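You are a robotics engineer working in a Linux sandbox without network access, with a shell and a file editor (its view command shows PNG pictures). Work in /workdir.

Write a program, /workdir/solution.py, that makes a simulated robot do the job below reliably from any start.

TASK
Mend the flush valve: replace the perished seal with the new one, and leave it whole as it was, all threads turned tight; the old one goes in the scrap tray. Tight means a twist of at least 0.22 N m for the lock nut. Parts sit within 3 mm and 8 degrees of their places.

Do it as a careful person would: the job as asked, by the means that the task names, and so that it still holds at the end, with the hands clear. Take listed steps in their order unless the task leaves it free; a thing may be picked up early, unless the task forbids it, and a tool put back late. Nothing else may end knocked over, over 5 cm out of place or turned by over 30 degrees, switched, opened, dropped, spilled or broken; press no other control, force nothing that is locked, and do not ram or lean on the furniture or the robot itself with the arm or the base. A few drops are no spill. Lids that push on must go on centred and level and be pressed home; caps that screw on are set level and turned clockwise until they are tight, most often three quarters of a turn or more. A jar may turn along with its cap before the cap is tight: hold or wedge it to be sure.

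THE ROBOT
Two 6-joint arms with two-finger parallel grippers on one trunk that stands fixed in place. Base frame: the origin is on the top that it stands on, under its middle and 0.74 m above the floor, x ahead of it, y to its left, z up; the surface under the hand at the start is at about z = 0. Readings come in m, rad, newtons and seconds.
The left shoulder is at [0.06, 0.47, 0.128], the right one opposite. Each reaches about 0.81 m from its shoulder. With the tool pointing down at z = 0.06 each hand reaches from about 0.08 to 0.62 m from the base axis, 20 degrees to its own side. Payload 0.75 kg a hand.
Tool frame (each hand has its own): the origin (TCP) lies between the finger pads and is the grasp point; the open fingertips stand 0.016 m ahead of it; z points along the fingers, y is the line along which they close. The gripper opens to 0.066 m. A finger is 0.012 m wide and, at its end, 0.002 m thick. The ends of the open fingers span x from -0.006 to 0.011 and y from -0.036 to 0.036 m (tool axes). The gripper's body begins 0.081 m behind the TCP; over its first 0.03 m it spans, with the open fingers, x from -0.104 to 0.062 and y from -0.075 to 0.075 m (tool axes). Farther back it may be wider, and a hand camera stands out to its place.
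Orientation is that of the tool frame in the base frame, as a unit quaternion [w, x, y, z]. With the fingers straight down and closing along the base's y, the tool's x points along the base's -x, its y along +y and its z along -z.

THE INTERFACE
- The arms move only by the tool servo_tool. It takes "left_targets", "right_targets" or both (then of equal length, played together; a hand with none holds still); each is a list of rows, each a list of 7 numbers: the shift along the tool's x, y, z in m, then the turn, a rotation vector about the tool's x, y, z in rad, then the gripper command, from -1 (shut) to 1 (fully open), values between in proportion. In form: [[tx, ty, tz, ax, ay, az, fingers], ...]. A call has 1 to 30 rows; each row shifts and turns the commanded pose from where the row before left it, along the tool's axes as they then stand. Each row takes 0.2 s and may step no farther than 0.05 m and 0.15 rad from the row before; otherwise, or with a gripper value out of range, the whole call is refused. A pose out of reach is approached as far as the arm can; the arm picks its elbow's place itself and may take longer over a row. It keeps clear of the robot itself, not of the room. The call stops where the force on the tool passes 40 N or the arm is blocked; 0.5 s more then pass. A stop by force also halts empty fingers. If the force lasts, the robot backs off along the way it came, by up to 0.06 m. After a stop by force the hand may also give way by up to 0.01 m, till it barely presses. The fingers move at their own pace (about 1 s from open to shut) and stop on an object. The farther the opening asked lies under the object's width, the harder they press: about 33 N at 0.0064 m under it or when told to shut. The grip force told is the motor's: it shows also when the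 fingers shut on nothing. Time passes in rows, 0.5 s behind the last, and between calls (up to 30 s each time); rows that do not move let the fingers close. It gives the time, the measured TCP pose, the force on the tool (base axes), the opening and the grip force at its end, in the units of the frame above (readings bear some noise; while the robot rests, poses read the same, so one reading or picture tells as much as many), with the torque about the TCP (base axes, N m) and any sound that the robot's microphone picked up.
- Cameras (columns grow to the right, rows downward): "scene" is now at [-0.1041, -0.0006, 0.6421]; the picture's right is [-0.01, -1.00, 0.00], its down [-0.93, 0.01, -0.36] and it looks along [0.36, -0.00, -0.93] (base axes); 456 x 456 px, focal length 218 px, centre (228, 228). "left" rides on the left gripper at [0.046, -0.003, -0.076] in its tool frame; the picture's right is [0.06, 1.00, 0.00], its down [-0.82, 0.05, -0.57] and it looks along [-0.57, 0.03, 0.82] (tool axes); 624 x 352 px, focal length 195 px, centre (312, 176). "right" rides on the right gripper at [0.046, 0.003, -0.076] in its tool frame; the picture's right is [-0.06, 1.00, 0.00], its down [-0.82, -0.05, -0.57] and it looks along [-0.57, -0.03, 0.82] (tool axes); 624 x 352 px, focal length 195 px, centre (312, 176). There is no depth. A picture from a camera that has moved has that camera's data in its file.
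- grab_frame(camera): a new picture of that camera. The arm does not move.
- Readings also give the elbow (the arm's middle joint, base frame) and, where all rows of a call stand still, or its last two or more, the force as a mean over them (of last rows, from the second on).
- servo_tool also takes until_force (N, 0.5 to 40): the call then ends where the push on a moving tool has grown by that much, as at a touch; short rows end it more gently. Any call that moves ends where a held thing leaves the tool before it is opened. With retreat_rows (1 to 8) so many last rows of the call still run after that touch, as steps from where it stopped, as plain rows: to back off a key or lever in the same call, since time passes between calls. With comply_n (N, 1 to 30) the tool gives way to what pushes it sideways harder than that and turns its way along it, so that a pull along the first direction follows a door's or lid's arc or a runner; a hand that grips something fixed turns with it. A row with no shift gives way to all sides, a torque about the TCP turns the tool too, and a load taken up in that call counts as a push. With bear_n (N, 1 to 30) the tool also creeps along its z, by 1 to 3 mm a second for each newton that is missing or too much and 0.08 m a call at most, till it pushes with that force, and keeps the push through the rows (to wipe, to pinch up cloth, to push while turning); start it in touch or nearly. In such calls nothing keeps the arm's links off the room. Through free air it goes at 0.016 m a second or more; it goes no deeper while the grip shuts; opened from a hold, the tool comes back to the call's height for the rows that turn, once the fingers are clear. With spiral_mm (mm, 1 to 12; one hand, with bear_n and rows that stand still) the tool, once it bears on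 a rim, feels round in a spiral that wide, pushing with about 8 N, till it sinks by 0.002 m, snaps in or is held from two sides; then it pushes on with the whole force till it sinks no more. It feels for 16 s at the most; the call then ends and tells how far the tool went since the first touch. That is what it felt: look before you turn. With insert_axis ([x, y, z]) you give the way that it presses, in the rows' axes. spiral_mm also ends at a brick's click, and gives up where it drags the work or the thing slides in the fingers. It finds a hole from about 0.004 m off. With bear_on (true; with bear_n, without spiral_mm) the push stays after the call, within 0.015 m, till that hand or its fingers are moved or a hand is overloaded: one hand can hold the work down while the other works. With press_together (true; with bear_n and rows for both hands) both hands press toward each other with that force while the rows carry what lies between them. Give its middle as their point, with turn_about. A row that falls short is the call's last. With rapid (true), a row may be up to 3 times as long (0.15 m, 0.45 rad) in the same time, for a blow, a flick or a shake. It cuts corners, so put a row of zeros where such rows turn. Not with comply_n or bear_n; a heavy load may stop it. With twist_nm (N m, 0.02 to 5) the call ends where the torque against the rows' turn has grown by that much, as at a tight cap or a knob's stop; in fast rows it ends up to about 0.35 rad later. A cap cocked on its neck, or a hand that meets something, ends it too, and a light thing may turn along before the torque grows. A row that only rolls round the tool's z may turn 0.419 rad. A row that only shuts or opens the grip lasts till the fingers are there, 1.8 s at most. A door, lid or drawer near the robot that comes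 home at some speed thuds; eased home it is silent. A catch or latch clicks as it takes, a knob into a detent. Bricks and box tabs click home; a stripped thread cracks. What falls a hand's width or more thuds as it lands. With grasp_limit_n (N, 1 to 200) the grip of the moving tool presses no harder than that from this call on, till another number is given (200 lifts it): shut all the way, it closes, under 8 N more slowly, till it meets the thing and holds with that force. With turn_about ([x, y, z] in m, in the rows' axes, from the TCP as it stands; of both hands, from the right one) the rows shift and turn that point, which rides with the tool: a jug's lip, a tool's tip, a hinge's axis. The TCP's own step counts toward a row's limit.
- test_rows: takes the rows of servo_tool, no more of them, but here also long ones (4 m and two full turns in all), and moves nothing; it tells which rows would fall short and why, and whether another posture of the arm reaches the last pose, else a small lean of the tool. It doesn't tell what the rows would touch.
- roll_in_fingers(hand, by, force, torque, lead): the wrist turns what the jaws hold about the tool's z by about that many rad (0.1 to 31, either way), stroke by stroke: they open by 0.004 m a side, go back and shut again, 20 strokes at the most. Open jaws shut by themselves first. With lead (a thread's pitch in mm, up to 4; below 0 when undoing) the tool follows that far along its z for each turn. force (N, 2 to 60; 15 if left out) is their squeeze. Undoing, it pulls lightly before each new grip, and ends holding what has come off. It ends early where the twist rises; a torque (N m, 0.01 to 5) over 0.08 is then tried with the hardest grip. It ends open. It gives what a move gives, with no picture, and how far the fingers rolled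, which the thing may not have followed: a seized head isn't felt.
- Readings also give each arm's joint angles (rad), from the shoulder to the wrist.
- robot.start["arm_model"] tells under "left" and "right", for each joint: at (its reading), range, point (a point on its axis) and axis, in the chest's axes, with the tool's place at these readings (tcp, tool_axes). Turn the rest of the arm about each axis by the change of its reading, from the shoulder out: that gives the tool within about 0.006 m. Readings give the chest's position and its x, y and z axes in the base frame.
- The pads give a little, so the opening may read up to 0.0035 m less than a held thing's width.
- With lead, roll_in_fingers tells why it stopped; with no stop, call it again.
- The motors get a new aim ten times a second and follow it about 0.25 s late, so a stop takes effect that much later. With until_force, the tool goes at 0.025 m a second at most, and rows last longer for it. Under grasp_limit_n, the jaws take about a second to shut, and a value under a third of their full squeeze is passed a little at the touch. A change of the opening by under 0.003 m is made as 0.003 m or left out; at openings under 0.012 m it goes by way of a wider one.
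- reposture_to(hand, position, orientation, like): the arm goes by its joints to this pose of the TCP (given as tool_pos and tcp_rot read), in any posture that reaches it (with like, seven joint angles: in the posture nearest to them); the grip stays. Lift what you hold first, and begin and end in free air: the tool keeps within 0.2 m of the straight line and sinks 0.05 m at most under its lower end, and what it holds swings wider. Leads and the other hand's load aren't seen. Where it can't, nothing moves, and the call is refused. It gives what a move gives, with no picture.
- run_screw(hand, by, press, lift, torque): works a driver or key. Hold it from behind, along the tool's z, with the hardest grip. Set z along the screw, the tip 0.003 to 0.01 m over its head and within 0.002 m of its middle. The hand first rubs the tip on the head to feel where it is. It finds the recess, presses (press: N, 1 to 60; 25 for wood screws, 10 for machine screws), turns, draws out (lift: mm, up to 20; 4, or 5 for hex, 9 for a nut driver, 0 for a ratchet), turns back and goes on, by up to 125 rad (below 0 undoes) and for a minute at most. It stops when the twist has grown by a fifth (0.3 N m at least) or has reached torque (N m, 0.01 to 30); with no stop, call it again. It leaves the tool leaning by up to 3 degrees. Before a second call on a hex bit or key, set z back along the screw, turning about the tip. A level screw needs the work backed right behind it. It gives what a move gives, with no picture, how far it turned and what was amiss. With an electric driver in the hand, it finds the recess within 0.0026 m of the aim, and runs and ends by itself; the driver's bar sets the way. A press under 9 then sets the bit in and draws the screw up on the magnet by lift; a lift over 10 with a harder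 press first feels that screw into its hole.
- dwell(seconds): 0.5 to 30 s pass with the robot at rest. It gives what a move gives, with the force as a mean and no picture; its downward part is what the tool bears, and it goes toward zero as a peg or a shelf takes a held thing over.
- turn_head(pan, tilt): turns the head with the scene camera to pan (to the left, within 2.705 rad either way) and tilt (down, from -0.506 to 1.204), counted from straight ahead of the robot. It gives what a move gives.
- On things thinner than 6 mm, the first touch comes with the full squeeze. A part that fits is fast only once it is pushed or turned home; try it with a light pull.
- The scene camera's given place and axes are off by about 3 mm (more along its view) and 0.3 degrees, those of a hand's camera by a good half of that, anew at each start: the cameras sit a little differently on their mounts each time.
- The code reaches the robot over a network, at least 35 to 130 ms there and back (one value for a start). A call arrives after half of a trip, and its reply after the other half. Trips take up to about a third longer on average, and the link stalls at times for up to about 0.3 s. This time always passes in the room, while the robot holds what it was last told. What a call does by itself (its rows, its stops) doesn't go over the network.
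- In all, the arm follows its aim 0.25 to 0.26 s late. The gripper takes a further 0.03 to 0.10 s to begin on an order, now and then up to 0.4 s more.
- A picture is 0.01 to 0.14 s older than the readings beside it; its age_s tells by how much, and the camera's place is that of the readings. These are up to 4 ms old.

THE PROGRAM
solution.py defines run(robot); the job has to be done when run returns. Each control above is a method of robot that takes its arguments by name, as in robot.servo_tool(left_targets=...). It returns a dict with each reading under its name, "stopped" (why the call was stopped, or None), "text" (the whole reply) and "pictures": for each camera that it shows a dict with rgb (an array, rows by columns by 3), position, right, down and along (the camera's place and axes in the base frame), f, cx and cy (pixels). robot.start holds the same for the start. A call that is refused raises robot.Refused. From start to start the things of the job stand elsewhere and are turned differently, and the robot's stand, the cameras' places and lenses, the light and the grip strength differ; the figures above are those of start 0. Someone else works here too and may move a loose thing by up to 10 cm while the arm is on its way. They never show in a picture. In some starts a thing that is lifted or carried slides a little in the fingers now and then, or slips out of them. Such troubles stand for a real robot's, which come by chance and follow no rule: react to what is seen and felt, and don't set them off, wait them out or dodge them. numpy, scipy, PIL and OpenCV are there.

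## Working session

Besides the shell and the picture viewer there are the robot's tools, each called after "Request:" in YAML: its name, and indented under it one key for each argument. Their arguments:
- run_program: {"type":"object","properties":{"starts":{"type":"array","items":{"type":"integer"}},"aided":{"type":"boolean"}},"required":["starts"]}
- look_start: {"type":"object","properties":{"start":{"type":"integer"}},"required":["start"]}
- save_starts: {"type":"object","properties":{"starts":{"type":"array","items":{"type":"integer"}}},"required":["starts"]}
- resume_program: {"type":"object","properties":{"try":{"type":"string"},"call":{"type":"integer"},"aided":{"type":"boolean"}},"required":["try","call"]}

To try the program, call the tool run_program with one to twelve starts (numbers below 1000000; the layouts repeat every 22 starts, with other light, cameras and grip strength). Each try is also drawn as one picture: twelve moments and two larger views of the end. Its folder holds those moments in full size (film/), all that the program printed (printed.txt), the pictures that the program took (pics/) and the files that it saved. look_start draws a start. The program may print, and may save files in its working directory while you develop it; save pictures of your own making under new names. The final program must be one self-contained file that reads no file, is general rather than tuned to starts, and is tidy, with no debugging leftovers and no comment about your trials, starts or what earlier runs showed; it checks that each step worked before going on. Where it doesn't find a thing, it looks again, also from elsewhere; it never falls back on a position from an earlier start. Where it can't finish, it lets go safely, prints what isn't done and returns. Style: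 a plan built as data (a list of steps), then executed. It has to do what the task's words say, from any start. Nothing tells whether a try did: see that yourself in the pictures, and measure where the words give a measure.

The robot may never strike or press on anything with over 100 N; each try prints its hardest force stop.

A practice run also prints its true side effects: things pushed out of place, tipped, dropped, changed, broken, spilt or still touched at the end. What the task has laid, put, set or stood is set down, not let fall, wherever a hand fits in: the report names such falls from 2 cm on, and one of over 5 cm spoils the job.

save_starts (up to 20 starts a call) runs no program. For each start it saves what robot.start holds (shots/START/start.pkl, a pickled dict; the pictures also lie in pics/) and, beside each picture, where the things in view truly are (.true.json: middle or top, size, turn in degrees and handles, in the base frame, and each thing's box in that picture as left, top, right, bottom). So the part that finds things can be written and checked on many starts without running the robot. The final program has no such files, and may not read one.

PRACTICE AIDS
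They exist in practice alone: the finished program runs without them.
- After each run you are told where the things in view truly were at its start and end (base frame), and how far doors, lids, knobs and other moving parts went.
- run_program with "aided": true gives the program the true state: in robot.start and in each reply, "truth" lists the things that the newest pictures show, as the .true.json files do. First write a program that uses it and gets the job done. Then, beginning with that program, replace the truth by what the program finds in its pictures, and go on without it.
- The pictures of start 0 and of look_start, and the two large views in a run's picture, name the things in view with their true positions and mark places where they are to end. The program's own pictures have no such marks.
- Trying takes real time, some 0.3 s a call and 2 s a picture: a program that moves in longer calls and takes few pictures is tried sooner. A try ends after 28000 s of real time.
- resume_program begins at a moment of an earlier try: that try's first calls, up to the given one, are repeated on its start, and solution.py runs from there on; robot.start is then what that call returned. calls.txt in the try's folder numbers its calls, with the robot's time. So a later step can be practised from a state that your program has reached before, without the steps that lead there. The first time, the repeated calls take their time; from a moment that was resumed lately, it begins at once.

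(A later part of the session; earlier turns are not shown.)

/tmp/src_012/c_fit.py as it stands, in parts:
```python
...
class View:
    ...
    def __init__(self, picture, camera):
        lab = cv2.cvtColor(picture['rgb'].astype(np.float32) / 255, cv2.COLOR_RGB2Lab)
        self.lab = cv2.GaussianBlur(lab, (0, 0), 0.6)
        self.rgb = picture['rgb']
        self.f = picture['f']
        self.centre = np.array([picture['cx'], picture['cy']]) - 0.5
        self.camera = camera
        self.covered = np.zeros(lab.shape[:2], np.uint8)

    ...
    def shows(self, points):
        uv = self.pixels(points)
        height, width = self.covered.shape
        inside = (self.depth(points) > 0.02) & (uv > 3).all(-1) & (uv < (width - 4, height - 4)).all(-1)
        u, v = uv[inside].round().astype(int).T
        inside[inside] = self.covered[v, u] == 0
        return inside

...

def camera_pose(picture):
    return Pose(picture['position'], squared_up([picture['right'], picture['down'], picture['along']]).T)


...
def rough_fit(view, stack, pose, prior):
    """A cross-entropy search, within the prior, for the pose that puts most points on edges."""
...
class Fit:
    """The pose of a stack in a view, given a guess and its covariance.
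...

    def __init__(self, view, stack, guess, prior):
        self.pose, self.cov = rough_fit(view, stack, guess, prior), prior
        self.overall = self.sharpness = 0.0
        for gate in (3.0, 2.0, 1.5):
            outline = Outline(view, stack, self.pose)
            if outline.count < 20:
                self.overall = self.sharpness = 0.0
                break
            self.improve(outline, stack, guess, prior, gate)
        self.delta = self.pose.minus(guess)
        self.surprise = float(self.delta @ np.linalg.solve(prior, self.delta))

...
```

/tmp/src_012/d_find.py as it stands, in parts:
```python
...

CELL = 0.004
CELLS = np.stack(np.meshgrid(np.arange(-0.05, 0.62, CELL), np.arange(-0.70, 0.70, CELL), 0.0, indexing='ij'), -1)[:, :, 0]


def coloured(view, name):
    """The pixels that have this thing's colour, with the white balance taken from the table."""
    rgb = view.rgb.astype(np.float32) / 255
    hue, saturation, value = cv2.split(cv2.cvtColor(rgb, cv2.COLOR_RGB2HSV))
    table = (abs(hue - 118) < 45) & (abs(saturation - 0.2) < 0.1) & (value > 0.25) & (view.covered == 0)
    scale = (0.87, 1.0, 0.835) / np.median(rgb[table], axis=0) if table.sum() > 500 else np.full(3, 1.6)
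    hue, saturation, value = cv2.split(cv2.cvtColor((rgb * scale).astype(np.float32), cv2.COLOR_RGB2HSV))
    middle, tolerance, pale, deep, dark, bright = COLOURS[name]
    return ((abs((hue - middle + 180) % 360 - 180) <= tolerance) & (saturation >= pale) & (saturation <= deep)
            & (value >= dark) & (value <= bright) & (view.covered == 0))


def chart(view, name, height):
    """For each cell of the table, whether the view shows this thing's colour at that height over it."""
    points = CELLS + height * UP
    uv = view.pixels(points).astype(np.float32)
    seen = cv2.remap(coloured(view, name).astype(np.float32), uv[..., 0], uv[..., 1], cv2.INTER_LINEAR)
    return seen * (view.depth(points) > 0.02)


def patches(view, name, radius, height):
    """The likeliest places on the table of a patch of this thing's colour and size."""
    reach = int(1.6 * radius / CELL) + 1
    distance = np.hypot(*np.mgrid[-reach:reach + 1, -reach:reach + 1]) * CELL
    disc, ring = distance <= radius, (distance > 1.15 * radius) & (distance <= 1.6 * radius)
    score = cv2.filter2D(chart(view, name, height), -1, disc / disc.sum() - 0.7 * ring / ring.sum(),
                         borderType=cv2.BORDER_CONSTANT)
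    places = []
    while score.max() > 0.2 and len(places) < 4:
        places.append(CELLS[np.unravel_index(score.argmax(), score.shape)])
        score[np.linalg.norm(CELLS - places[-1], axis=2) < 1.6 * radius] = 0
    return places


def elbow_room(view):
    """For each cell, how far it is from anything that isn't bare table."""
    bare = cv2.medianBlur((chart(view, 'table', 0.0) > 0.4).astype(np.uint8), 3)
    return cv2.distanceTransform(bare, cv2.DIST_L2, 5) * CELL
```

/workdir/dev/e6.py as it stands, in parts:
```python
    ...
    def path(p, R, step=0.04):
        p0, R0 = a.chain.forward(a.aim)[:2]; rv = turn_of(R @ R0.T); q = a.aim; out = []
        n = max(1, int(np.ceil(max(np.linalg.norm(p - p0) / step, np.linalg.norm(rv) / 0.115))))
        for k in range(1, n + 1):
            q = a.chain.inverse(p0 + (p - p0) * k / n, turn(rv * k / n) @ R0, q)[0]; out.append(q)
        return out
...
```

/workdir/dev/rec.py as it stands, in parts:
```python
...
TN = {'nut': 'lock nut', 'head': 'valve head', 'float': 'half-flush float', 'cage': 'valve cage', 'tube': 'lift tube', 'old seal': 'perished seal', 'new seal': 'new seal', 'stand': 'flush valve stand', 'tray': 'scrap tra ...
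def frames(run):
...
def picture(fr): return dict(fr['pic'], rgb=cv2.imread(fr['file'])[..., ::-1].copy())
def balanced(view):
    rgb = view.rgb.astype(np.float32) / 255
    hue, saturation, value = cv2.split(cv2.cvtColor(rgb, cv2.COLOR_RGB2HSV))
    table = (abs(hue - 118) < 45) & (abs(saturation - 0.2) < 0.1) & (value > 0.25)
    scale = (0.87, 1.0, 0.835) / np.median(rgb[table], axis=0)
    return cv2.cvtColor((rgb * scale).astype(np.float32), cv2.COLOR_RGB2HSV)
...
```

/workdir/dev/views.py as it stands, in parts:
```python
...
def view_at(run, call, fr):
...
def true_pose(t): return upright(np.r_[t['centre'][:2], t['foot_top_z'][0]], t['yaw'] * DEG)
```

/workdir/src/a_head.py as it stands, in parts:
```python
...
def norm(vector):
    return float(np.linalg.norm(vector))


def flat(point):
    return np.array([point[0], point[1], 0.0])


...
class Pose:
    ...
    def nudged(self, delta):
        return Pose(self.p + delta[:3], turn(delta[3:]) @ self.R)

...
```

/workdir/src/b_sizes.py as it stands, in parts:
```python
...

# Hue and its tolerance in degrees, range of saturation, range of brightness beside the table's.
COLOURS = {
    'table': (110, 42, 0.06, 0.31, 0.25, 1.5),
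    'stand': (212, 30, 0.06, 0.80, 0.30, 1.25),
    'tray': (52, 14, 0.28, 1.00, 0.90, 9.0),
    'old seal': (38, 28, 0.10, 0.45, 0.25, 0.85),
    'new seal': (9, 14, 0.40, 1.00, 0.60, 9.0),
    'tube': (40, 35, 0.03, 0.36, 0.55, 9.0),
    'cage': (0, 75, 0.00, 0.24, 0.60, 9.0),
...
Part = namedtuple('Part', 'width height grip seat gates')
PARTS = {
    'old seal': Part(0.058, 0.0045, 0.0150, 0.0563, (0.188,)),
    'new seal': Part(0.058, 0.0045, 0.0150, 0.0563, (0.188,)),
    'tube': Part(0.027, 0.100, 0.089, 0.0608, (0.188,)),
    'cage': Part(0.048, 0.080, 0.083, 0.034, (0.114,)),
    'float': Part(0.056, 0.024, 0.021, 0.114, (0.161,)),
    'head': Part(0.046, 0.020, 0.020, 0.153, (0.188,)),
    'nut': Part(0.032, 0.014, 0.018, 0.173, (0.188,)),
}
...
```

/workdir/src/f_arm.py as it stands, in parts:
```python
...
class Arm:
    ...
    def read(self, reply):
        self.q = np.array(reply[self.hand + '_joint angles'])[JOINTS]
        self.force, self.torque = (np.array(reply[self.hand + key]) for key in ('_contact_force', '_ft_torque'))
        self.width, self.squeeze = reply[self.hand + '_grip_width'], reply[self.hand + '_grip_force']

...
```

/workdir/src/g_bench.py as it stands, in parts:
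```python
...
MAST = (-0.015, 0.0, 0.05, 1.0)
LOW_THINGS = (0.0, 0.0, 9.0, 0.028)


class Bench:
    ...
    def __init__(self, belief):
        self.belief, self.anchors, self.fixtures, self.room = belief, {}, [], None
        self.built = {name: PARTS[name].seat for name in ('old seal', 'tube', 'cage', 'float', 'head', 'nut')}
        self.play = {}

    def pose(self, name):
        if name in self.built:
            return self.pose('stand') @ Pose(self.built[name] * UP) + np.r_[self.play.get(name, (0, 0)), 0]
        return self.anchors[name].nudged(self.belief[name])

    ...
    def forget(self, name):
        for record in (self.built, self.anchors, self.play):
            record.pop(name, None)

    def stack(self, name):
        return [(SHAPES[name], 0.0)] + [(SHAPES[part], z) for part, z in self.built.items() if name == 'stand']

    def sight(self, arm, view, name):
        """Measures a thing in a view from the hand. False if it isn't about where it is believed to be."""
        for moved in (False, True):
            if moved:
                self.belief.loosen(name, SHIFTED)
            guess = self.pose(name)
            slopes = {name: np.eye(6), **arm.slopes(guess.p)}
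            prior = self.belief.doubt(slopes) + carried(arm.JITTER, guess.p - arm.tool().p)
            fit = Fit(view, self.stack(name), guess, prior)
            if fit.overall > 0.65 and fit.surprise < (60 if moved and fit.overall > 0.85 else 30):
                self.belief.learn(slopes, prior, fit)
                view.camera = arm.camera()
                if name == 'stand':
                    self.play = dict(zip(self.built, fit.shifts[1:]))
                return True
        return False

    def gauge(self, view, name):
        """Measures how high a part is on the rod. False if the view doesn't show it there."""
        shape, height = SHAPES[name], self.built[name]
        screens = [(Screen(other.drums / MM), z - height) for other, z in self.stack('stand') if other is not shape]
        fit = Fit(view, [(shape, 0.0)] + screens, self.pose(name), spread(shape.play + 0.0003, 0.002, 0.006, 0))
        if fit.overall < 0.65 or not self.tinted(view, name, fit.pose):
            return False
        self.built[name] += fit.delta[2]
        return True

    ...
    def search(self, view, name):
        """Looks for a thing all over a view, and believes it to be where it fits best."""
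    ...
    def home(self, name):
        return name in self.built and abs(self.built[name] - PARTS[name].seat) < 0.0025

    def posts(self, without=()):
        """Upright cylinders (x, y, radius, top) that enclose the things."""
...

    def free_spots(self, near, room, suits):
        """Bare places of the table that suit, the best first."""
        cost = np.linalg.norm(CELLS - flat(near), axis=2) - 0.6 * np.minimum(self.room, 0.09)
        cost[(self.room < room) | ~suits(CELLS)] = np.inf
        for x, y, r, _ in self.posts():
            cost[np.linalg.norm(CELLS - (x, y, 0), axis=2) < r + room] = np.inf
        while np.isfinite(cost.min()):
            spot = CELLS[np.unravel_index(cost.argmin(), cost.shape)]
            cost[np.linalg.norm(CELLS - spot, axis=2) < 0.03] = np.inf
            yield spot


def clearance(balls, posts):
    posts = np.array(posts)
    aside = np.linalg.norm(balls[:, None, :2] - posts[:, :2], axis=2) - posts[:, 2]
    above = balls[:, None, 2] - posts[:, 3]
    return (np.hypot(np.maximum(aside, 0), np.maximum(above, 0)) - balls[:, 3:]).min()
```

```bash
cd /workdir && rm -rf /tmp/src_013 && cp -r src /tmp/src_013 && python3 - <<'E'
import re
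def sub(f, a, b):
    s=open('src/'+f).read(); assert s.count(a)==1, (f, a, s.count(a)); open('src/'+f,'w').write(s.replace(a,b))
# ---- sizes
sub('b_sizes.py', "# Hue and its tolerance in degrees, range of saturation, range of brightness beside the table's.",
 "# Hue and its tolerance in degrees, range of saturation, range of brightness beside the table's.\n# Where the saturation may be zero, nearly white pixels count whatever their hue.")
sub('b_sizes.py', "'old seal': (38, 28, 0.10, 0.45, 0.25, 0.85)", "'old seal': (42, 30, 0.10, 0.58, 0.20, 0.85)")
sub('b_sizes.py', "'tube': (40, 35, 0.03, 0.36, 0.55, 9.0)", "'tube': (40, 35, 0.00, 0.36, 0.55, 9.0)")
sub('b_sizes.py', "'new seal': Part(0.058, 0.0045, 0.0150, 0.0563, (0.188,))", "'new seal': Part(0.058, 0.0045, 0.0150, 0.0563, (0.188, 0.168))")
sub('b_sizes.py', "Part(0.032, 0.014, 0.018, 0.173", "Part(0.032, 0.014, 0.0195, 0.173")
# ---- fit
sub('c_fit.py', '''        lab = cv2.cvtColor(picture['rgb'].astype(np.float32) / 255, cv2.COLOR_RGB2Lab)
        self.lab = cv2.GaussianBlur(lab, (0, 0), 0.6)
        self.rgb = picture['rgb']
''', '''        rgb = balanced(picture['rgb'].astype(np.float32) / 255)
        self.lab = cv2.GaussianBlur(cv2.cvtColor(np.minimum(0.62 * rgb, 1), cv2.COLOR_RGB2Lab), (0, 0), 0.6)
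        self.hsv = cv2.cvtColor(rgb, cv2.COLOR_RGB2HSV)
''')
sub('c_fit.py', "np.zeros(lab.shape[:2], np.uint8)", "np.zeros(rgb.shape[:2], np.uint8)")
sub('c_fit.py', '''def camera_pose(picture):''', '''def balanced(rgb):
    """A picture with its exposure and colour cast set by the green of the table, whose brightness becomes 1."""
    hue, saturation, value = cv2.split(cv2.cvtColor(rgb, cv2.COLOR_RGB2HSV))
    table = (abs(hue - 118) < 45) & (abs(saturation - 0.2) < 0.1) & (value > 0.4 * np.percentile(value, 85))
    scale = (0.87, 1.0, 0.835) / np.median(rgb[table], axis=0) if table.sum() > 500 else 1.6
    return (rgb * scale).astype(np.float32)


def camera_pose(picture):''')
sub('c_fit.py', '''    def __init__(self, view, stack, guess, prior):
        self.pose, self.cov = rough_fit(view, stack, guess, prior), prior
''', '''    def __init__(self, view, stack, guess, prior, seed=None):
        start = (guess, prior) if seed is None else (guess.nudged(seed), prior / 6)
        self.pose, self.cov = rough_fit(view, stack, *start), prior
''')
s=open('src/c_fit.py').read()+'''

def wide_fit(view, stack, guess, prior):
    """The best of the fits from starting points all over a wide prior."""
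    seeds = np.random.default_rng(0).multivariate_normal(np.zeros(6), 1.5 * prior, 24, check_valid='ignore')
    return max((Fit(view, stack, guess, prior, seed) for seed in (None, *seeds)),
               key=lambda fit: fit.sharpness - 0.003 * fit.surprise)
'''; open('src/c_fit.py','w').write(s)
# ---- find
s=open('src/d_find.py').read()
a=s.index('CELL = 0.004'); b=s.index('def chart')
s=s[:a]+'''CELL = 0.004
CELLS = np.stack(np.broadcast_arrays(*np.mgrid[-0.05:0.62:CELL, -0.70:0.70:CELL], 0.0), -1)
SHOULDERS = {'right': np.array([0.06, -0.47, 0.0]), 'left': np.array([0.06, 0.47, 0.0])}


def distances(place):
    """How far each cell of the table is from this place."""
    return np.linalg.norm(CELLS - flat(place), axis=2)


def coloured(view, name):
    """The pixels that have this thing's colour."""
    hue, saturation, value = cv2.split(view.hsv)
    middle, tolerance, pale, deep, dark, bright = COLOURS[name]
    tinted = (abs((hue - middle + 180) % 360 - 180) <= tolerance) | (pale == 0) & (saturation < 0.09)
    return (tinted & (saturation >= pale) & (saturation <= deep) & (value >= dark) & (value <= bright)
            & (view.covered == 0))


'''+s[b:]
a=s.index("    score = cv2.filter2D"); b=s.index('def elbow_room')
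s=s[:a]+'''    score, table = (cv2.filter2D(chart(view, colour, height), -1, kernel, borderType=cv2.BORDER_CONSTANT)
                    for colour, kernel in ((name, disc / disc.sum() - 0.7 * ring / ring.sum()),
                                           ('table', ring / ring.sum())))
    score[(table < 0.1) | (np.minimum(*map(distances, SHOULDERS.values())) < 0.115)] = 0
    places = []
    while score.max() > 0.2 and len(places) < 6:
        places.append(CELLS[np.unravel_index(score.argmax(), score.shape)])
        score[distances(places[-1]) < 1.6 * radius] = 0
    return places


'''+s[b:]
open('src/d_find.py','w').write(s)
# ---- bench
sub('g_bench.py', '''LOW_THINGS = (0.0, 0.0, 9.0, 0.028)
''', '''ARM_BASES = [(x, y, radius, top) for x, y, _ in SHOULDERS.values() for radius, top in ((0.105, 0.02), (0.06, 0.16))]
LOW_THINGS = (0.0, 0.0, 9.0, 0.028)
''')
sub('g_bench.py', "belief, {}, [], None", "belief, {}, list(ARM_BASES), None")
sub('g_bench.py', "fit = Fit(view, self.stack(name), guess, prior)\n", "fit = (wide_fit if moved else Fit)(view, self.stack(name), guess, prior)\n")
sub('g_bench.py', "self.built[name] += fit.delta[2]", "self.built[name] = max(height + fit.delta[2], PARTS[name].seat)")
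sub('g_bench.py', "abs(self.built[name] - PARTS[name].seat) < 0.0025", "self.built[name] < PARTS[name].seat + 0.0025")
s=open('src/g_bench.py').read()
a=s.index("    def free_spots"); b=s.index('def clearance')
s=s[:a]+'''    def free_spots(self, cost, room):
        """Bare places of the table with this much room, those whose cells cost least first."""
        cost = np.where(self.room < room, np.inf, cost - 0.6 * np.minimum(self.room, 0.09))
        for x, y, r, _ in self.posts():
            cost[distances((x, y)) < r + room] = np.inf
        while np.isfinite(cost.min()):
            spot = CELLS[np.unravel_index(cost.argmin(), cost.shape)]
            cost[distances(spot) < 0.03] = np.inf
            yield spot


'''+s[b:]
open('src/g_bench.py','w').write(s)
E
sed -i '/^def balanced/,/return cv2.cvtColor/d; /^if __name__/,$d' dev/rec.py; cat dev/rec.py | tail -3
cat > dev/tsearch.py <<'E'
# search over all recorded scene frames and far hand frames
import sys; args=sys.argv[1:]; sys.argv=['x']
exec(open('/workdir/dev/views.py').read())
from collections import Counter
C=Counter()
for d in sorted(glob.glob('/workdir/runs/'+args[0])):
    run=os.path.basename(d); F=frames(run); L=open(d+'/printed.txt').read()
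    for c,fr in F.items():
        if fr['cam']!='scene' and '[%d -1s]   search'%c not in L or c<10: continue
        for k in PARTS:
            t=fr['truth'].get(TN[k])
            if not t or t['foot_top_z'][0]>0.03 or k=='old seal' and t['centre'][1]>.12: continue
            job,arm,v=view_at(run,c,fr); b=job.bench; T=true_pose(t); b.forget(k)
            if not v.shows(T.p[None]).all(): continue
            ok=b.search(v,k); e=norm(b.pose(k).p-T.p) if ok else None
            res='miss' if not ok else 'ok' if e<.018 else 'WRONG'; C[k,fr['cam']=='scene',res]+=1
            if res!='ok': print(run,c,fr['cam'],k,res,T.p*1e3,b.pose(k).p*1e3 if ok else '')
print(sorted(C.items()))
E
export OMP_NUM_THREADS=1 OPENBLAS_NUM_THREADS=1; time python3 dev/tsearch.py '013_*'
```

```text
        out[call] = dict(cam=cam, file=f, pic=r['pictures'][cam], truth={t['name']: t for t in r.get('truth') or [] if 'centre' in t}, reply=r)
    return out
def picture(fr): return dict(fr['pic'], rgb=cv2.imread(fr['file'])[..., ::-1].copy())
013_start11 176 scene float miss [ 232. -363.    0.] 
013_start11 176 scene head miss [ 254. -280.    0.] 
013_start13 187 scene tube miss [ 396. -280.    0.] 
013_start14 177 scene float miss [ 229. -369.    0.] 
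013_start14 177 scene head miss [ 254. -285.    0.] 
013_start14 177 scene nut WRONG [ 177. -293.    0.] [ 204.66 -280.64    0.  ]
013_start14 303 right head miss [ 254. -285.    0.] 
013_start14 305 right head miss [ 254. -285.    0.] 
013_start15 232 scene cage miss [ 349. -282.    0.] 
013_start15 232 scene float miss [ 241. -364.    0.] 
013_start15 232 scene head miss [ 253. -280.    0.] 
013_start15 232 scene nut WRONG [ 177. -289.    0.] [-31.17  34.76   0.  ]
013_start16 196 scene float miss [ 233. -368.    0.] 
013_start16 196 scene head miss [ 258. -283.    0.] 
013_start16 196 scene nut miss [ 183. -290.    0.] 
013_start16 331 right head miss [ 258. -283.    0.] 
013_start2 184 scene float miss [ 233. -371.    0.] 
013_start2 184 scene head miss [ 252. -287.    0.] 
013_start2 184 scene nut WRONG [ 175. -295.    0.] [  58.49 -171.11    0.  ]
013_start2 200 scene tube miss [ 299. -436.    0.] 
013_start2 200 scene cage WRONG [ 333. -340.    0.] [  31.28 -153.78    0.  ]
013_start2 224 scene tube miss [ 299. -436.    0.] 
013_start2 227 right head miss [ 252. -287.    0.] 
013_start2 229 right tube miss [ 299. -436.    0.] 
013_start2 236 scene tube WRONG [ 299. -436.    0.] [  57.15 -157.23    0.  ]
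013_start2 239 right head miss [ 252. -287.    0.] 
013_start2 241 right head miss [ 252. -287.    0.] 
013_start2 264 scene tube miss [ 299. -436.    0.] 
013_start2 267 right new seal miss [144.  75.  24.] 
013_start2 267 right head miss [ 252. -287.    0.] 
013_start2 269 right head miss [ 252. -287.    0.] 
013_start20 193 scene cage miss [ 380. -231.    0.] 
013_start20 193 scene float miss [ 278. -242.    0.] 
013_start4 177 scene float miss [ 229. -364.    0.] 
013_start4 177 scene head miss [ 252. -281.    0.] 
013_start4 177 scene nut miss [ 176. -293.    0.] 
013_start5 198 scene float miss [ 238. -363.    0.] 
013_start5 198 scene head miss [ 259. -277.    0.] 
013_start5 198 scene nut WRONG [ 183. -286.    0.] [-29.75  26.12   0.  ]
013_start6 201 scene cage WRONG [ 345. -283.    0.] [7.66 3.2  0.  ]
013_start6 201 scene float miss [ 229. -367.    0.] 
013_start6 201 scene head miss [ 249. -282.    0.] 
013_start6 201 scene nut miss [ 173. -294.    0.] 
013_start8 187 scene float miss [ 224. -365.    0.] 
013_start8 187 scene head miss [ 250. -282.    0.] 
013_start8 187 scene nut WRONG [ 173. -293.    0.] [  50.74 -170.53    0.  ]
013_start8 203 scene tube miss [ 282. -434.    0.] 
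013_start8 203 scene cage WRONG [ 325. -342.    0.] [  28.23 -149.24    0.  ]
013_start8 257 right head miss [ 250. -282.    0.] 
013_start8 267 right head miss [ 250. -282.    0.] 
013_start9 184 scene cage miss [ 352. -282.    0.] 
013_start9 184 scene head miss [ 257. -282.    0.] 
013_start9 184 scene nut WRONG [ 181. -289.    0.] [ 193.83 -256.61    0.  ]
[(('cage', False, 'ok'), 4), (('cage', True, 'WRONG'), 3), (('cage', True, 'miss'), 3), (('cage', True, 'ok'), 22), (('float', False, 'ok'), 8), (('float', True, 'miss'), 10), (('float', True, 'ok'), 18), (('head', False, 'miss'), 10), (('head', True, 'miss'), 10), (('head', True, 'ok'), 20), (('new seal', False, 'miss'), 1), (('new seal', False, 'ok'), 6), (('new seal', True, 'ok'), 27), (('nut', False, 'ok'), 8), (('nut', True, 'WRONG'), 6), (('nut', True, 'miss'), 3), (('nut', True, 'ok'), 20), (('old seal', False, 'ok'), 2), (('old seal', True, 'ok'), 9), (('tube', False, 'miss'), 1), (('tube', False, 'ok'), 6), (('tube', True, 'WRONG'), 1), (('tube', True, 'miss'), 5), (('tube', True, 'ok'), 22)]
real	0m20.518s
user	0m20.039s
sys	0m0.457s
```

```bash
cd /workdir; wc -l src/*; cat src/a_head.py src/b_shapes.py src/b_sizes.py
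```

```text
  112 src/a_head.py
   51 src/b_shapes.py
   44 src/b_sizes.py
  184 src/c_fit.py
   51 src/d_find.py
   43 src/e_belief.py
  313 src/f_arm.py
  126 src/g_bench.py
  535 src/h_job.py
   95 src/z_dev.py
 1554 total
"""Mends a flush valve: strips it down, swaps the seal, builds it up again and tightens the nut.

Everything is located by fitting the outlines of the known parts to the camera pictures. The
same fits teach a Kalman filter how far each arm truly is from its joint readings.
"""
from collections import namedtuple
from contextlib import suppress

import cv2
import numpy as np
from scipy.linalg import block_diag
from scipy.ndimage import gaussian_filter1d
from scipy.spatial.transform import Rotation

cv2.setNumThreads(1)
MM = 1e-3
DEG = np.pi / 180
UP = np.array([0.0, 0.0, 1.0])


# ---------------------------------------------------------------- geometry

def turn(vector):
    return cv2.Rodrigues(np.asarray(vector, float))[0]


def turn_of(matrix):
    return Rotation.from_matrix(matrix).as_rotvec()


def norm(vector):
    return float(np.linalg.norm(vector))


def flat(point):
    return np.array([point[0], point[1], 0.0])


def bearing(vector):
    return float(np.arctan2(vector[1], vector[0]))


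def wrap(angle):
    return (angle + np.pi) % (2 * np.pi) - np.pi


def toward(heading):
    return np.array([np.cos(heading), np.sin(heading), 0.0])


def squared_up(matrix):
    u, _, vt = np.linalg.svd(np.array(matrix, float))
    return u @ vt


def cross_matrix(v):
    return np.array([[0, -v[2], v[1]], [v[2], 0, -v[0]], [-v[1], v[0], 0]])


def lever(arm):
    """Carries a small (shift, turn) about one point over to the point that lies `arm` from it."""
    return np.block([[np.eye(3), -cross_matrix(arm)], [np.zeros((3, 3)), np.eye(3)]])


def carried(cov, arm):
    return lever(arm) @ cov @ lever(arm).T


def spread(shift, rise, tilt, spin):
    """Covariance of a pose from its sideways, upward, tilting and spinning deviations."""
    return np.diag(np.array([shift, shift, rise, tilt, tilt, spin]) ** 2) + 1e-12 * np.eye(6)


class Pose:
    """A place p with axes R."""

    def __init__(self, p=(0, 0, 0), R=None):
        self.p = np.array(p, float)
        self.R = np.eye(3) if R is None else np.array(R, float)

    def __matmul__(self, other):
        return Pose(self.p + self.R @ other.p, self.R @ other.R)

    def __add__(self, shift):
        return Pose(self.p + shift, self.R)

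    def inverse(self):
        return Pose(-self.R.T @ self.p, self.R.T)

    def carry(self, points):
        return points @ self.R.T + self.p

    def nudged(self, delta):
        return Pose(self.p + delta[:3], turn(delta[3:]) @ self.R)

    def minus(self, other):
        return np.r_[self.p - other.p, turn_of(self.R @ other.R.T)]

    def lean(self):
        return float(np.arccos(np.clip(self.R[2, 2], -1, 1)))

    def yaw(self):
        return bearing(self.R[:, 0])


def upright(place, yaw=0.0):
    return Pose(place, turn(yaw * UP))


def hand_axes(heading, tilt=0.0):
    """Fingers down, the camera side facing away from `heading`; a tilt leans that side upward."""
    return turn([0, 0, heading]) @ turn([0, tilt, 0]) @ np.diag([-1.0, 1.0, -1.0])


# ---------------------------------------------------------------- the things of the job

class Shape:
    """An outline in mm above a thing's foot: drums (r, low, high), rims (r, height), lines and studs."""

    def __init__(self, drums=(), rims=(), lines=(), studs=(), play=0.0, pace=4.0):
        self.drums = np.array(drums, float).reshape(-1, 3) * MM
        self.rims = np.array(rims, float).reshape(-1, 2) * MM
        self.lines = np.array(lines, float).reshape(-1, 2, 3) * MM
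        self.studs = np.array(studs, float).reshape(-1, 4) * MM
        self.play, self.pace = play * MM, pace * MM

    def edges(self, eye):
        """The outline from `eye`, as a list of (points, tangents)."""
        found = [stroke(a, b, self.pace) for a, b in self.lines] + [arc(r, z) for r, z in self.rims]
        found += [(arc(r, z)[0] + (x, y, 0), arc(r, z)[1]) for x, y, r, z in self.studs]
        facing, distance = bearing(eye), norm(eye[:2])
        for r, low, high in self.drums:
            half = np.arccos(r / max(distance, r))
            found.append(arc(r, high, facing + half, facing + 2 * np.pi - half))
            found.append(arc(r, low, facing - half, facing + half))
            for side in (facing - half, facing + half) if half else ():
                found.append(stroke(r * toward(side) + low * UP, r * toward(side) + high * UP, self.pace))
        return found


class Screen(Shape):
    """Drums that hide what lies behind them and have no outline of their own."""

    def edges(self, eye):
        return []


def arc(r, z, first=0.0, last=2 * np.pi):
    count = int((last - first) * (4 + 250 * r))
    a = first + (last - first) * (np.arange(count) + 0.5) / max(count, 1)
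    return np.c_[r * np.cos(a), r * np.sin(a), z + 0 * a], np.c_[-np.sin(a), np.cos(a), 0 * a]


def stroke(a, b, pace):
    along = np.linspace(0, 1, int(norm(b - a) / pace) + 2)[1:-1, None]
    return a + along * (b - a), np.tile((b - a) / norm(b - a), (len(along), 1))


def rectangle(x, y, z, cut):
    return ([[(s * x, cut - y, z), (s * x, y - cut, z)] for s in (-1, 1)]
            + [[(cut - x, s * y, z), (x - cut, s * y, z)] for s in (-1, 1)])


SHAPES = {
    'stand': Shape([(40, 13.8, 31.5), (6, 56, 166.2), (3.8, 168, 187)], [(3.15, 188)], rectangle(60.1, 74.4, 13.2, 5),
                   [(x, y, 3.3, 15.6) for x in (-40.4, 40.4) for y in (-50.6, 50.6)]),
    'tray': Shape(lines=rectangle(65, 50, 27.5, 14)),
    'old seal': Shape([(28.8, 0.5, 4)], [(6.4, 4.6)], play=0.5),
    'new seal': Shape([(28.8, 0.5, 4)], [(6.4, 4.6)], play=0.5),
    'tube': Shape([(27.4, 0, 2.5), (13.7, 1, 98.8)], [(6.8, 99.8)], play=0.5),
    'cage': Shape([(35.9, 1.5, 47.3), (24, 44, 79)], [(14.5, 79.8)], play=0.6),
    'float': Shape([(28, 1.9, 22.1)], [(14.55, 22.2)], play=0.8),
    'head': Shape([(23, 0, 18.9)], [(5.4, 20)], play=0.7),
    'nut': Shape([(16.1, 0.9, 13.4)], [(4.6, 14)], play=0.1),
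}

# Hue and its tolerance in degrees, range of saturation, range of brightness beside the table's.
# Where the saturation may be zero, nearly white pixels count whatever their hue.
COLOURS = {
    'table': (110, 42, 0.06, 0.31, 0.25, 1.5),
    'stand': (212, 30, 0.06, 0.80, 0.30, 1.25),
    'tray': (52, 14, 0.28, 1.00, 0.90, 9.0),
    'old seal': (42, 30, 0.10, 0.58, 0.20, 0.85),
    'new seal': (9, 14, 0.40, 1.00, 0.60, 9.0),
    'tube': (40, 35, 0.00, 0.36, 0.55, 9.0),
    'cage': (0, 75, 0.00, 0.24, 0.60, 9.0),
    'float': (210, 18, 0.33, 1.00, 0.50, 9.0),
    'head': (130, 22, 0.33, 1.00, 0.45, 9.0),
    'nut': (0, 180, 0.00, 0.14, 0.10, 0.85),
}

# The width under the fingers, the height, how far above the foot the TCP takes it, the height of
# the foot when the part is home, and the heights of the foot where its bore can catch on the way.
Part = namedtuple('Part', 'width height grip seat gates')
PARTS = {
    'old seal': Part(0.058, 0.0045, 0.0150, 0.0563, (0.188,)),
    'new seal': Part(0.058, 0.0045, 0.0150, 0.0563, (0.188, 0.168)),
    'tube': Part(0.027, 0.100, 0.089, 0.0608, (0.188,)),
    'cage': Part(0.048, 0.080, 0.083, 0.034, (0.114,)),
    'float': Part(0.056, 0.024, 0.021, 0.114, (0.161,)),
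    'head': Part(0.046, 0.020, 0.020, 0.153, (0.188,)),
    'nut': Part(0.032, 0.014, 0.0195, 0.173, (0.188,)),
}
ROD_TOP = 0.188
PITCH = 0.00125
PEG_SHOULDER = 0.0243
TRAY_FLOOR = 0.003
```

```bash
cd /workdir; cat src/c_fit.py src/d_find.py
```

```text
# ---------------------------------------------------------------- fitting outlines to a picture

class View:
    """A picture, the pose of its camera and the pixels that something nearer covers."""

    def __init__(self, picture, camera):
        rgb = balanced(picture['rgb'].astype(np.float32) / 255)
        self.lab = cv2.GaussianBlur(cv2.cvtColor(np.minimum(0.62 * rgb, 1), cv2.COLOR_RGB2Lab), (0, 0), 0.6)
        self.hsv = cv2.cvtColor(rgb, cv2.COLOR_RGB2HSV)
        self.f = picture['f']
        self.centre = np.array([picture['cx'], picture['cy']]) - 0.5
        self.camera = camera
        self.covered = np.zeros(rgb.shape[:2], np.uint8)

    def depth(self, points):
        return (points - self.camera.p) @ self.camera.R[:, 2]

    def pixels(self, points):
        c = (points - self.camera.p) @ self.camera.R
        return c[..., :2] / np.maximum(c[..., 2:], 1e-3) * self.f + self.centre

    def cover(self, points, margin=3):
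        """Marks the convex hull of these points as hiding what lies behind."""
        hull = cv2.convexHull(np.clip(self.pixels(points), -5000, 5000).round().astype(np.int32))
        cv2.fillConvexPoly(self.covered, hull, 1)
        cv2.polylines(self.covered, [hull], True, 1, 2 * margin)

    def cover_part(self, shape, pose):
        for r, low, high in shape.drums:
            self.cover(pose.carry(np.vstack([arc(r, low)[0], arc(r, high)[0]])))

    def shows(self, points):
        uv = self.pixels(points)
        height, width = self.covered.shape
        inside = (self.depth(points) > 0.02) & (uv > 3).all(-1) & (uv < (width - 4, height - 4)).all(-1)
        u, v = uv[inside].round().astype(int).T
        inside[inside] = self.covered[v, u] == 0
        return inside

    def sample(self, uv):
        uv = uv.astype(np.float32)
        return cv2.remap(self.lab, uv[..., 0], uv[..., 1], cv2.INTER_CUBIC, borderMode=cv2.BORDER_REPLICATE)


def balanced(rgb):
    """A picture with its exposure and colour cast set by the green of the table, whose brightness becomes 1."""
    hue, saturation, value = cv2.split(cv2.cvtColor(rgb, cv2.COLOR_RGB2HSV))
    table = (abs(hue - 118) < 45) & (abs(saturation - 0.2) < 0.1) & (value > 0.4 * np.percentile(value, 85))
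    scale = (0.87, 1.0, 0.835) / np.median(rgb[table], axis=0) if table.sum() > 500 else 1.6
    return (rgb * scale).astype(np.float32)


def camera_pose(picture):
    return Pose(picture['position'], squared_up([picture['right'], picture['down'], picture['along']]).T)


def behind(points, eye, drums, skin=0.0007):
    """Which points lie within or behind one of these drums, which share the z axis."""
    ray = eye - points
    rise = np.where(abs(ray[:, 2]) < 1e-9, 1e-9, ray[:, 2])
    nearest = -(points[:, :2] * ray[:, :2]).sum(1) / np.maximum((ray[:, :2] ** 2).sum(1), 1e-12)
    hidden = np.zeros(len(points), bool)
    for r, low, high in drums:
        a, b = (low - points[:, 2]) / rise, (high - skin - points[:, 2]) / rise
        first, last = np.maximum(np.minimum(a, b), 0), np.minimum(np.maximum(a, b), 1)
        closest = points[:, :2] + np.clip(nearest, first, last)[:, None] * ray[:, :2]
        hidden |= (first < last) & (np.linalg.norm(closest, axis=1) < r - skin)
    return hidden


class Outline:
    """The edge points that a view should show of a stack of (shape, height), and how they move."""

    def __init__(self, view, stack, pose):
        eye = pose.R.T @ (view.camera.p - pose.p)
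        edges = [(points + z * UP, tangents, k) for k, (shape, z) in enumerate(stack)
                 for points, tangents in shape.edges(eye - z * UP)]
        local, tangents = (np.vstack([edge[i] for edge in edges]) for i in (0, 1))
        edge_of = np.repeat(np.arange(len(edges)), [len(edge[0]) for edge in edges])
        drums = np.vstack([shape.drums + (0, z, z) for shape, z in stack])
        points = pose.carry(local)
        keep = view.shows(points) & ~behind(local, eye, drums)
        points, tangents = points[keep], tangents[keep] @ pose.R.T
        self.view, self.count, self.edge = view, len(points), edge_of[keep]
        self.piece = np.array([edge[2] for edge in edges])[self.edge]
        self.uv = view.pixels(points)
        along = view.pixels(points + 1e-4 * tangents) - self.uv
        self.along = along / (np.linalg.norm(along, axis=1, keepdims=True) + 1e-12)
        self.normal = self.along[:, ::-1] * (1, -1)
        slant = -(self.normal * (self.uv - view.centre)).sum(1) / view.f
        pull = np.c_[self.normal, slant] @ view.camera.R.T * (view.f / view.depth(points))[:, None]
        self.slope = np.c_[pull, np.cross(points - pose.p, pull)]

    def contrast(self, reach):
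        """The colour gradient across each point, every half pixel out to `reach`."""
        offsets = np.arange(-reach - 1, reach + 1.01, 0.5)
        line = self.uv[:, None] + offsets[:, None] * self.normal[:, None]
        profile = sum(self.view.sample(line + k * self.along[:, None]) for k in (-1, 0, 1)) / 3
        return offsets[1:-1], np.linalg.norm(profile[:, 2:] - profile[:, :-2], axis=2)

    def candidates(self, reach):
        """Offset and strength of the three strongest edges across each point."""
        offsets, g = self.contrast(reach)
        left, middle, right = g[:, :-2], g[:, 1:-1], g[:, 2:]
        strength = np.where((middle >= left) & (middle > right) & (middle > 2.5), middle, 0)
        places = offsets[1:-1] + 0.25 * (left - right) / np.minimum(left - 2 * middle + right, -1e-6)
        best = np.argsort(-strength, axis=1)[:, :3]
        return np.take_along_axis(places, best, 1), np.take_along_axis(strength, best, 1)


def rough_fit(view, stack, pose, prior):
    """A cross-entropy search, within the prior, for the pose that puts most points on edges."""
    outline = Outline(view, stack, pose)
    if outline.count < 12:
        return pose
    play = np.sqrt(((outline.slope @ prior) * outline.slope).sum(1))
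    reach = int(np.clip(3 * np.percentile(play, 90), 4, 36))
    offsets, g = outline.contrast(reach)
    g = np.minimum(g, 12)
    weight = np.linalg.inv(prior)
    random = np.random.default_rng(0)
    mean, cov = np.zeros(6), prior
    for blur in (4, 3, 3, 2, 2, 1.5, 1):
        smooth = gaussian_filter1d(g, blur, axis=1)
        tries = random.multivariate_normal(mean, cov, 900, check_valid='ignore')
        index = np.clip(((tries @ outline.slope.T - offsets[0]) * 2).round().astype(int), 0, len(offsets) - 1)
        score = smooth[np.arange(outline.count), index].mean(1) - 0.03 * ((tries @ weight) * tries).sum(1)
        elite = tries[np.argsort(-score)[:45]]
        mean, cov = elite.mean(0), np.cov(elite.T) * 1.3
    return pose.nudged(mean)


class Fit:
    """The pose of a stack in a view, given a guess and its covariance.

    Beside the pose it solves for each loose part's play and for a small bias of each edge, so
    that `cov` is honest. `overall` is the share of the outline that was found.
    """

    def __init__(self, view, stack, guess, prior, seed=None):
        start = (guess, prior) if seed is None else (guess.nudged(seed), prior / 6)
        self.pose, self.cov = rough_fit(view, stack, *start), prior
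        self.overall = self.sharpness = 0.0
        for gate in (3.0, 2.0, 1.5):
            outline = Outline(view, stack, self.pose)
            if outline.count < 20:
                self.overall = self.sharpness = 0.0
                break
            self.improve(outline, stack, guess, prior, gate)
        self.delta = self.pose.minus(guess)
        self.surprise = float(self.delta @ np.linalg.solve(prior, self.delta))

    def improve(self, outline, stack, guess, prior, gate):
        columns, deviations = [outline.slope], []
        for k, (shape, _) in enumerate(stack):
            columns.append(outline.slope[:, :2] * (outline.piece == k)[:, None])
            deviations += [shape.play * (k > 0) + 1e-6] * 2
        edges = np.unique(outline.edge)
        slope = np.hstack(columns + [outline.edge[:, None] == edges])
        stiffness = block_diag(np.linalg.inv(prior), np.diag(1 / np.r_[deviations, np.full(len(edges), 0.3)] ** 2))
        spent = np.r_[self.pose.minus(guess), np.zeros(len(stiffness) - 6)]
        places, strengths = outline.candidates(gate + 2)
        rows, step = np.arange(outline.count), np.zeros(len(stiffness))
        for _ in range(6):
            misses = places - (slope @ step)[:, None]
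            pick = np.argmax(np.sqrt(strengths) * np.exp(-2 * np.minimum(abs(misses) / gate, 5) ** 2), 1)
            miss, strength = misses[rows, pick], strengths[rows, pick]
            weight = np.minimum(strength / 10, 1) * np.maximum(1 - (miss / gate) ** 2, 0) ** 2 / 0.5 ** 2
            cov = np.linalg.inv(slope.T @ (slope * weight[:, None]) + stiffness)
            step = step + cov @ (slope.T @ (weight * miss) - stiffness @ (spent + step))
        found = (abs(miss) < 1) & (strength > 0)
        self.pose, self.cov, self.overall = self.pose.nudged(step[:6]), cov[:6, :6], found.mean()
        self.shifts = step[6:6 + 2 * len(stack)].reshape(-1, 2)
        self.sharpness = (found * np.minimum(strength / 20, 1)).mean()
        self.debug = (outline, miss + (slope @ step) - outline.slope @ step[:6], strength, found, step)


def wide_fit(view, stack, guess, prior):
    """The best of the fits from starting points all over a wide prior."""
    seeds = np.random.default_rng(0).multivariate_normal(np.zeros(6), 1.5 * prior, 24, check_valid='ignore')
    return max((Fit(view, stack, guess, prior, seed) for seed in (None, *seeds)),
               key=lambda fit: fit.sharpness - 0.003 * fit.surprise)


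# ---------------------------------------------------------------- finding things by their colour

CELL = 0.004
CELLS = np.stack(np.broadcast_arrays(*np.mgrid[-0.05:0.62:CELL, -0.70:0.70:CELL], 0.0), -1)
SHOULDERS = {'right': np.array([0.06, -0.47, 0.0]), 'left': np.array([0.06, 0.47, 0.0])}


def distances(place):
    """How far each cell of the table is from this place."""
    return np.linalg.norm(CELLS - flat(place), axis=2)


def coloured(view, name):
    """The pixels that have this thing's colour."""
    hue, saturation, value = cv2.split(view.hsv)
    middle, tolerance, pale, deep, dark, bright = COLOURS[name]
    tinted = (abs((hue - middle + 180) % 360 - 180) <= tolerance) | (pale == 0) & (saturation < 0.09)
    return (tinted & (saturation >= pale) & (saturation <= deep) & (value >= dark) & (value <= bright)
            & (view.covered == 0))


def chart(view, name, height):
    """For each cell of the table, whether the view shows this thing's colour at that height over it."""
    points = CELLS + height * UP
    uv = view.pixels(points).astype(np.float32)
    seen = cv2.remap(coloured(view, name).astype(np.float32), uv[..., 0], uv[..., 1], cv2.INTER_LINEAR)
    return seen * (view.depth(points) > 0.02)


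def patches(view, name, radius, height):
    """The likeliest places on the table of a patch of this thing's colour and size."""
    reach = int(1.6 * radius / CELL) + 1
    distance = np.hypot(*np.mgrid[-reach:reach + 1, -reach:reach + 1]) * CELL
    disc, ring = distance <= radius, (distance > 1.15 * radius) & (distance <= 1.6 * radius)
    score, table = (cv2.filter2D(chart(view, colour, height), -1, kernel, borderType=cv2.BORDER_CONSTANT)
                    for colour, kernel in ((name, disc / disc.sum() - 0.7 * ring / ring.sum()),
                                           ('table', ring / ring.sum())))
    score[(table < 0.1) | (np.minimum(*map(distances, SHOULDERS.values())) < 0.115)] = 0
    places = []
    while score.max() > 0.2 and len(places) < 6:
        places.append(CELLS[np.unravel_index(score.argmax(), score.shape)])
        score[distances(places[-1]) < 1.6 * radius] = 0
    return places


def elbow_room(view):
    """For each cell, how far it is from anything that isn't bare table."""
    bare = cv2.medianBlur((chart(view, 'table', 0.0) > 0.4).astype(np.uint8), 3)
    return cv2.distanceTransform(bare, cv2.DIST_L2, 5) * CELL
```

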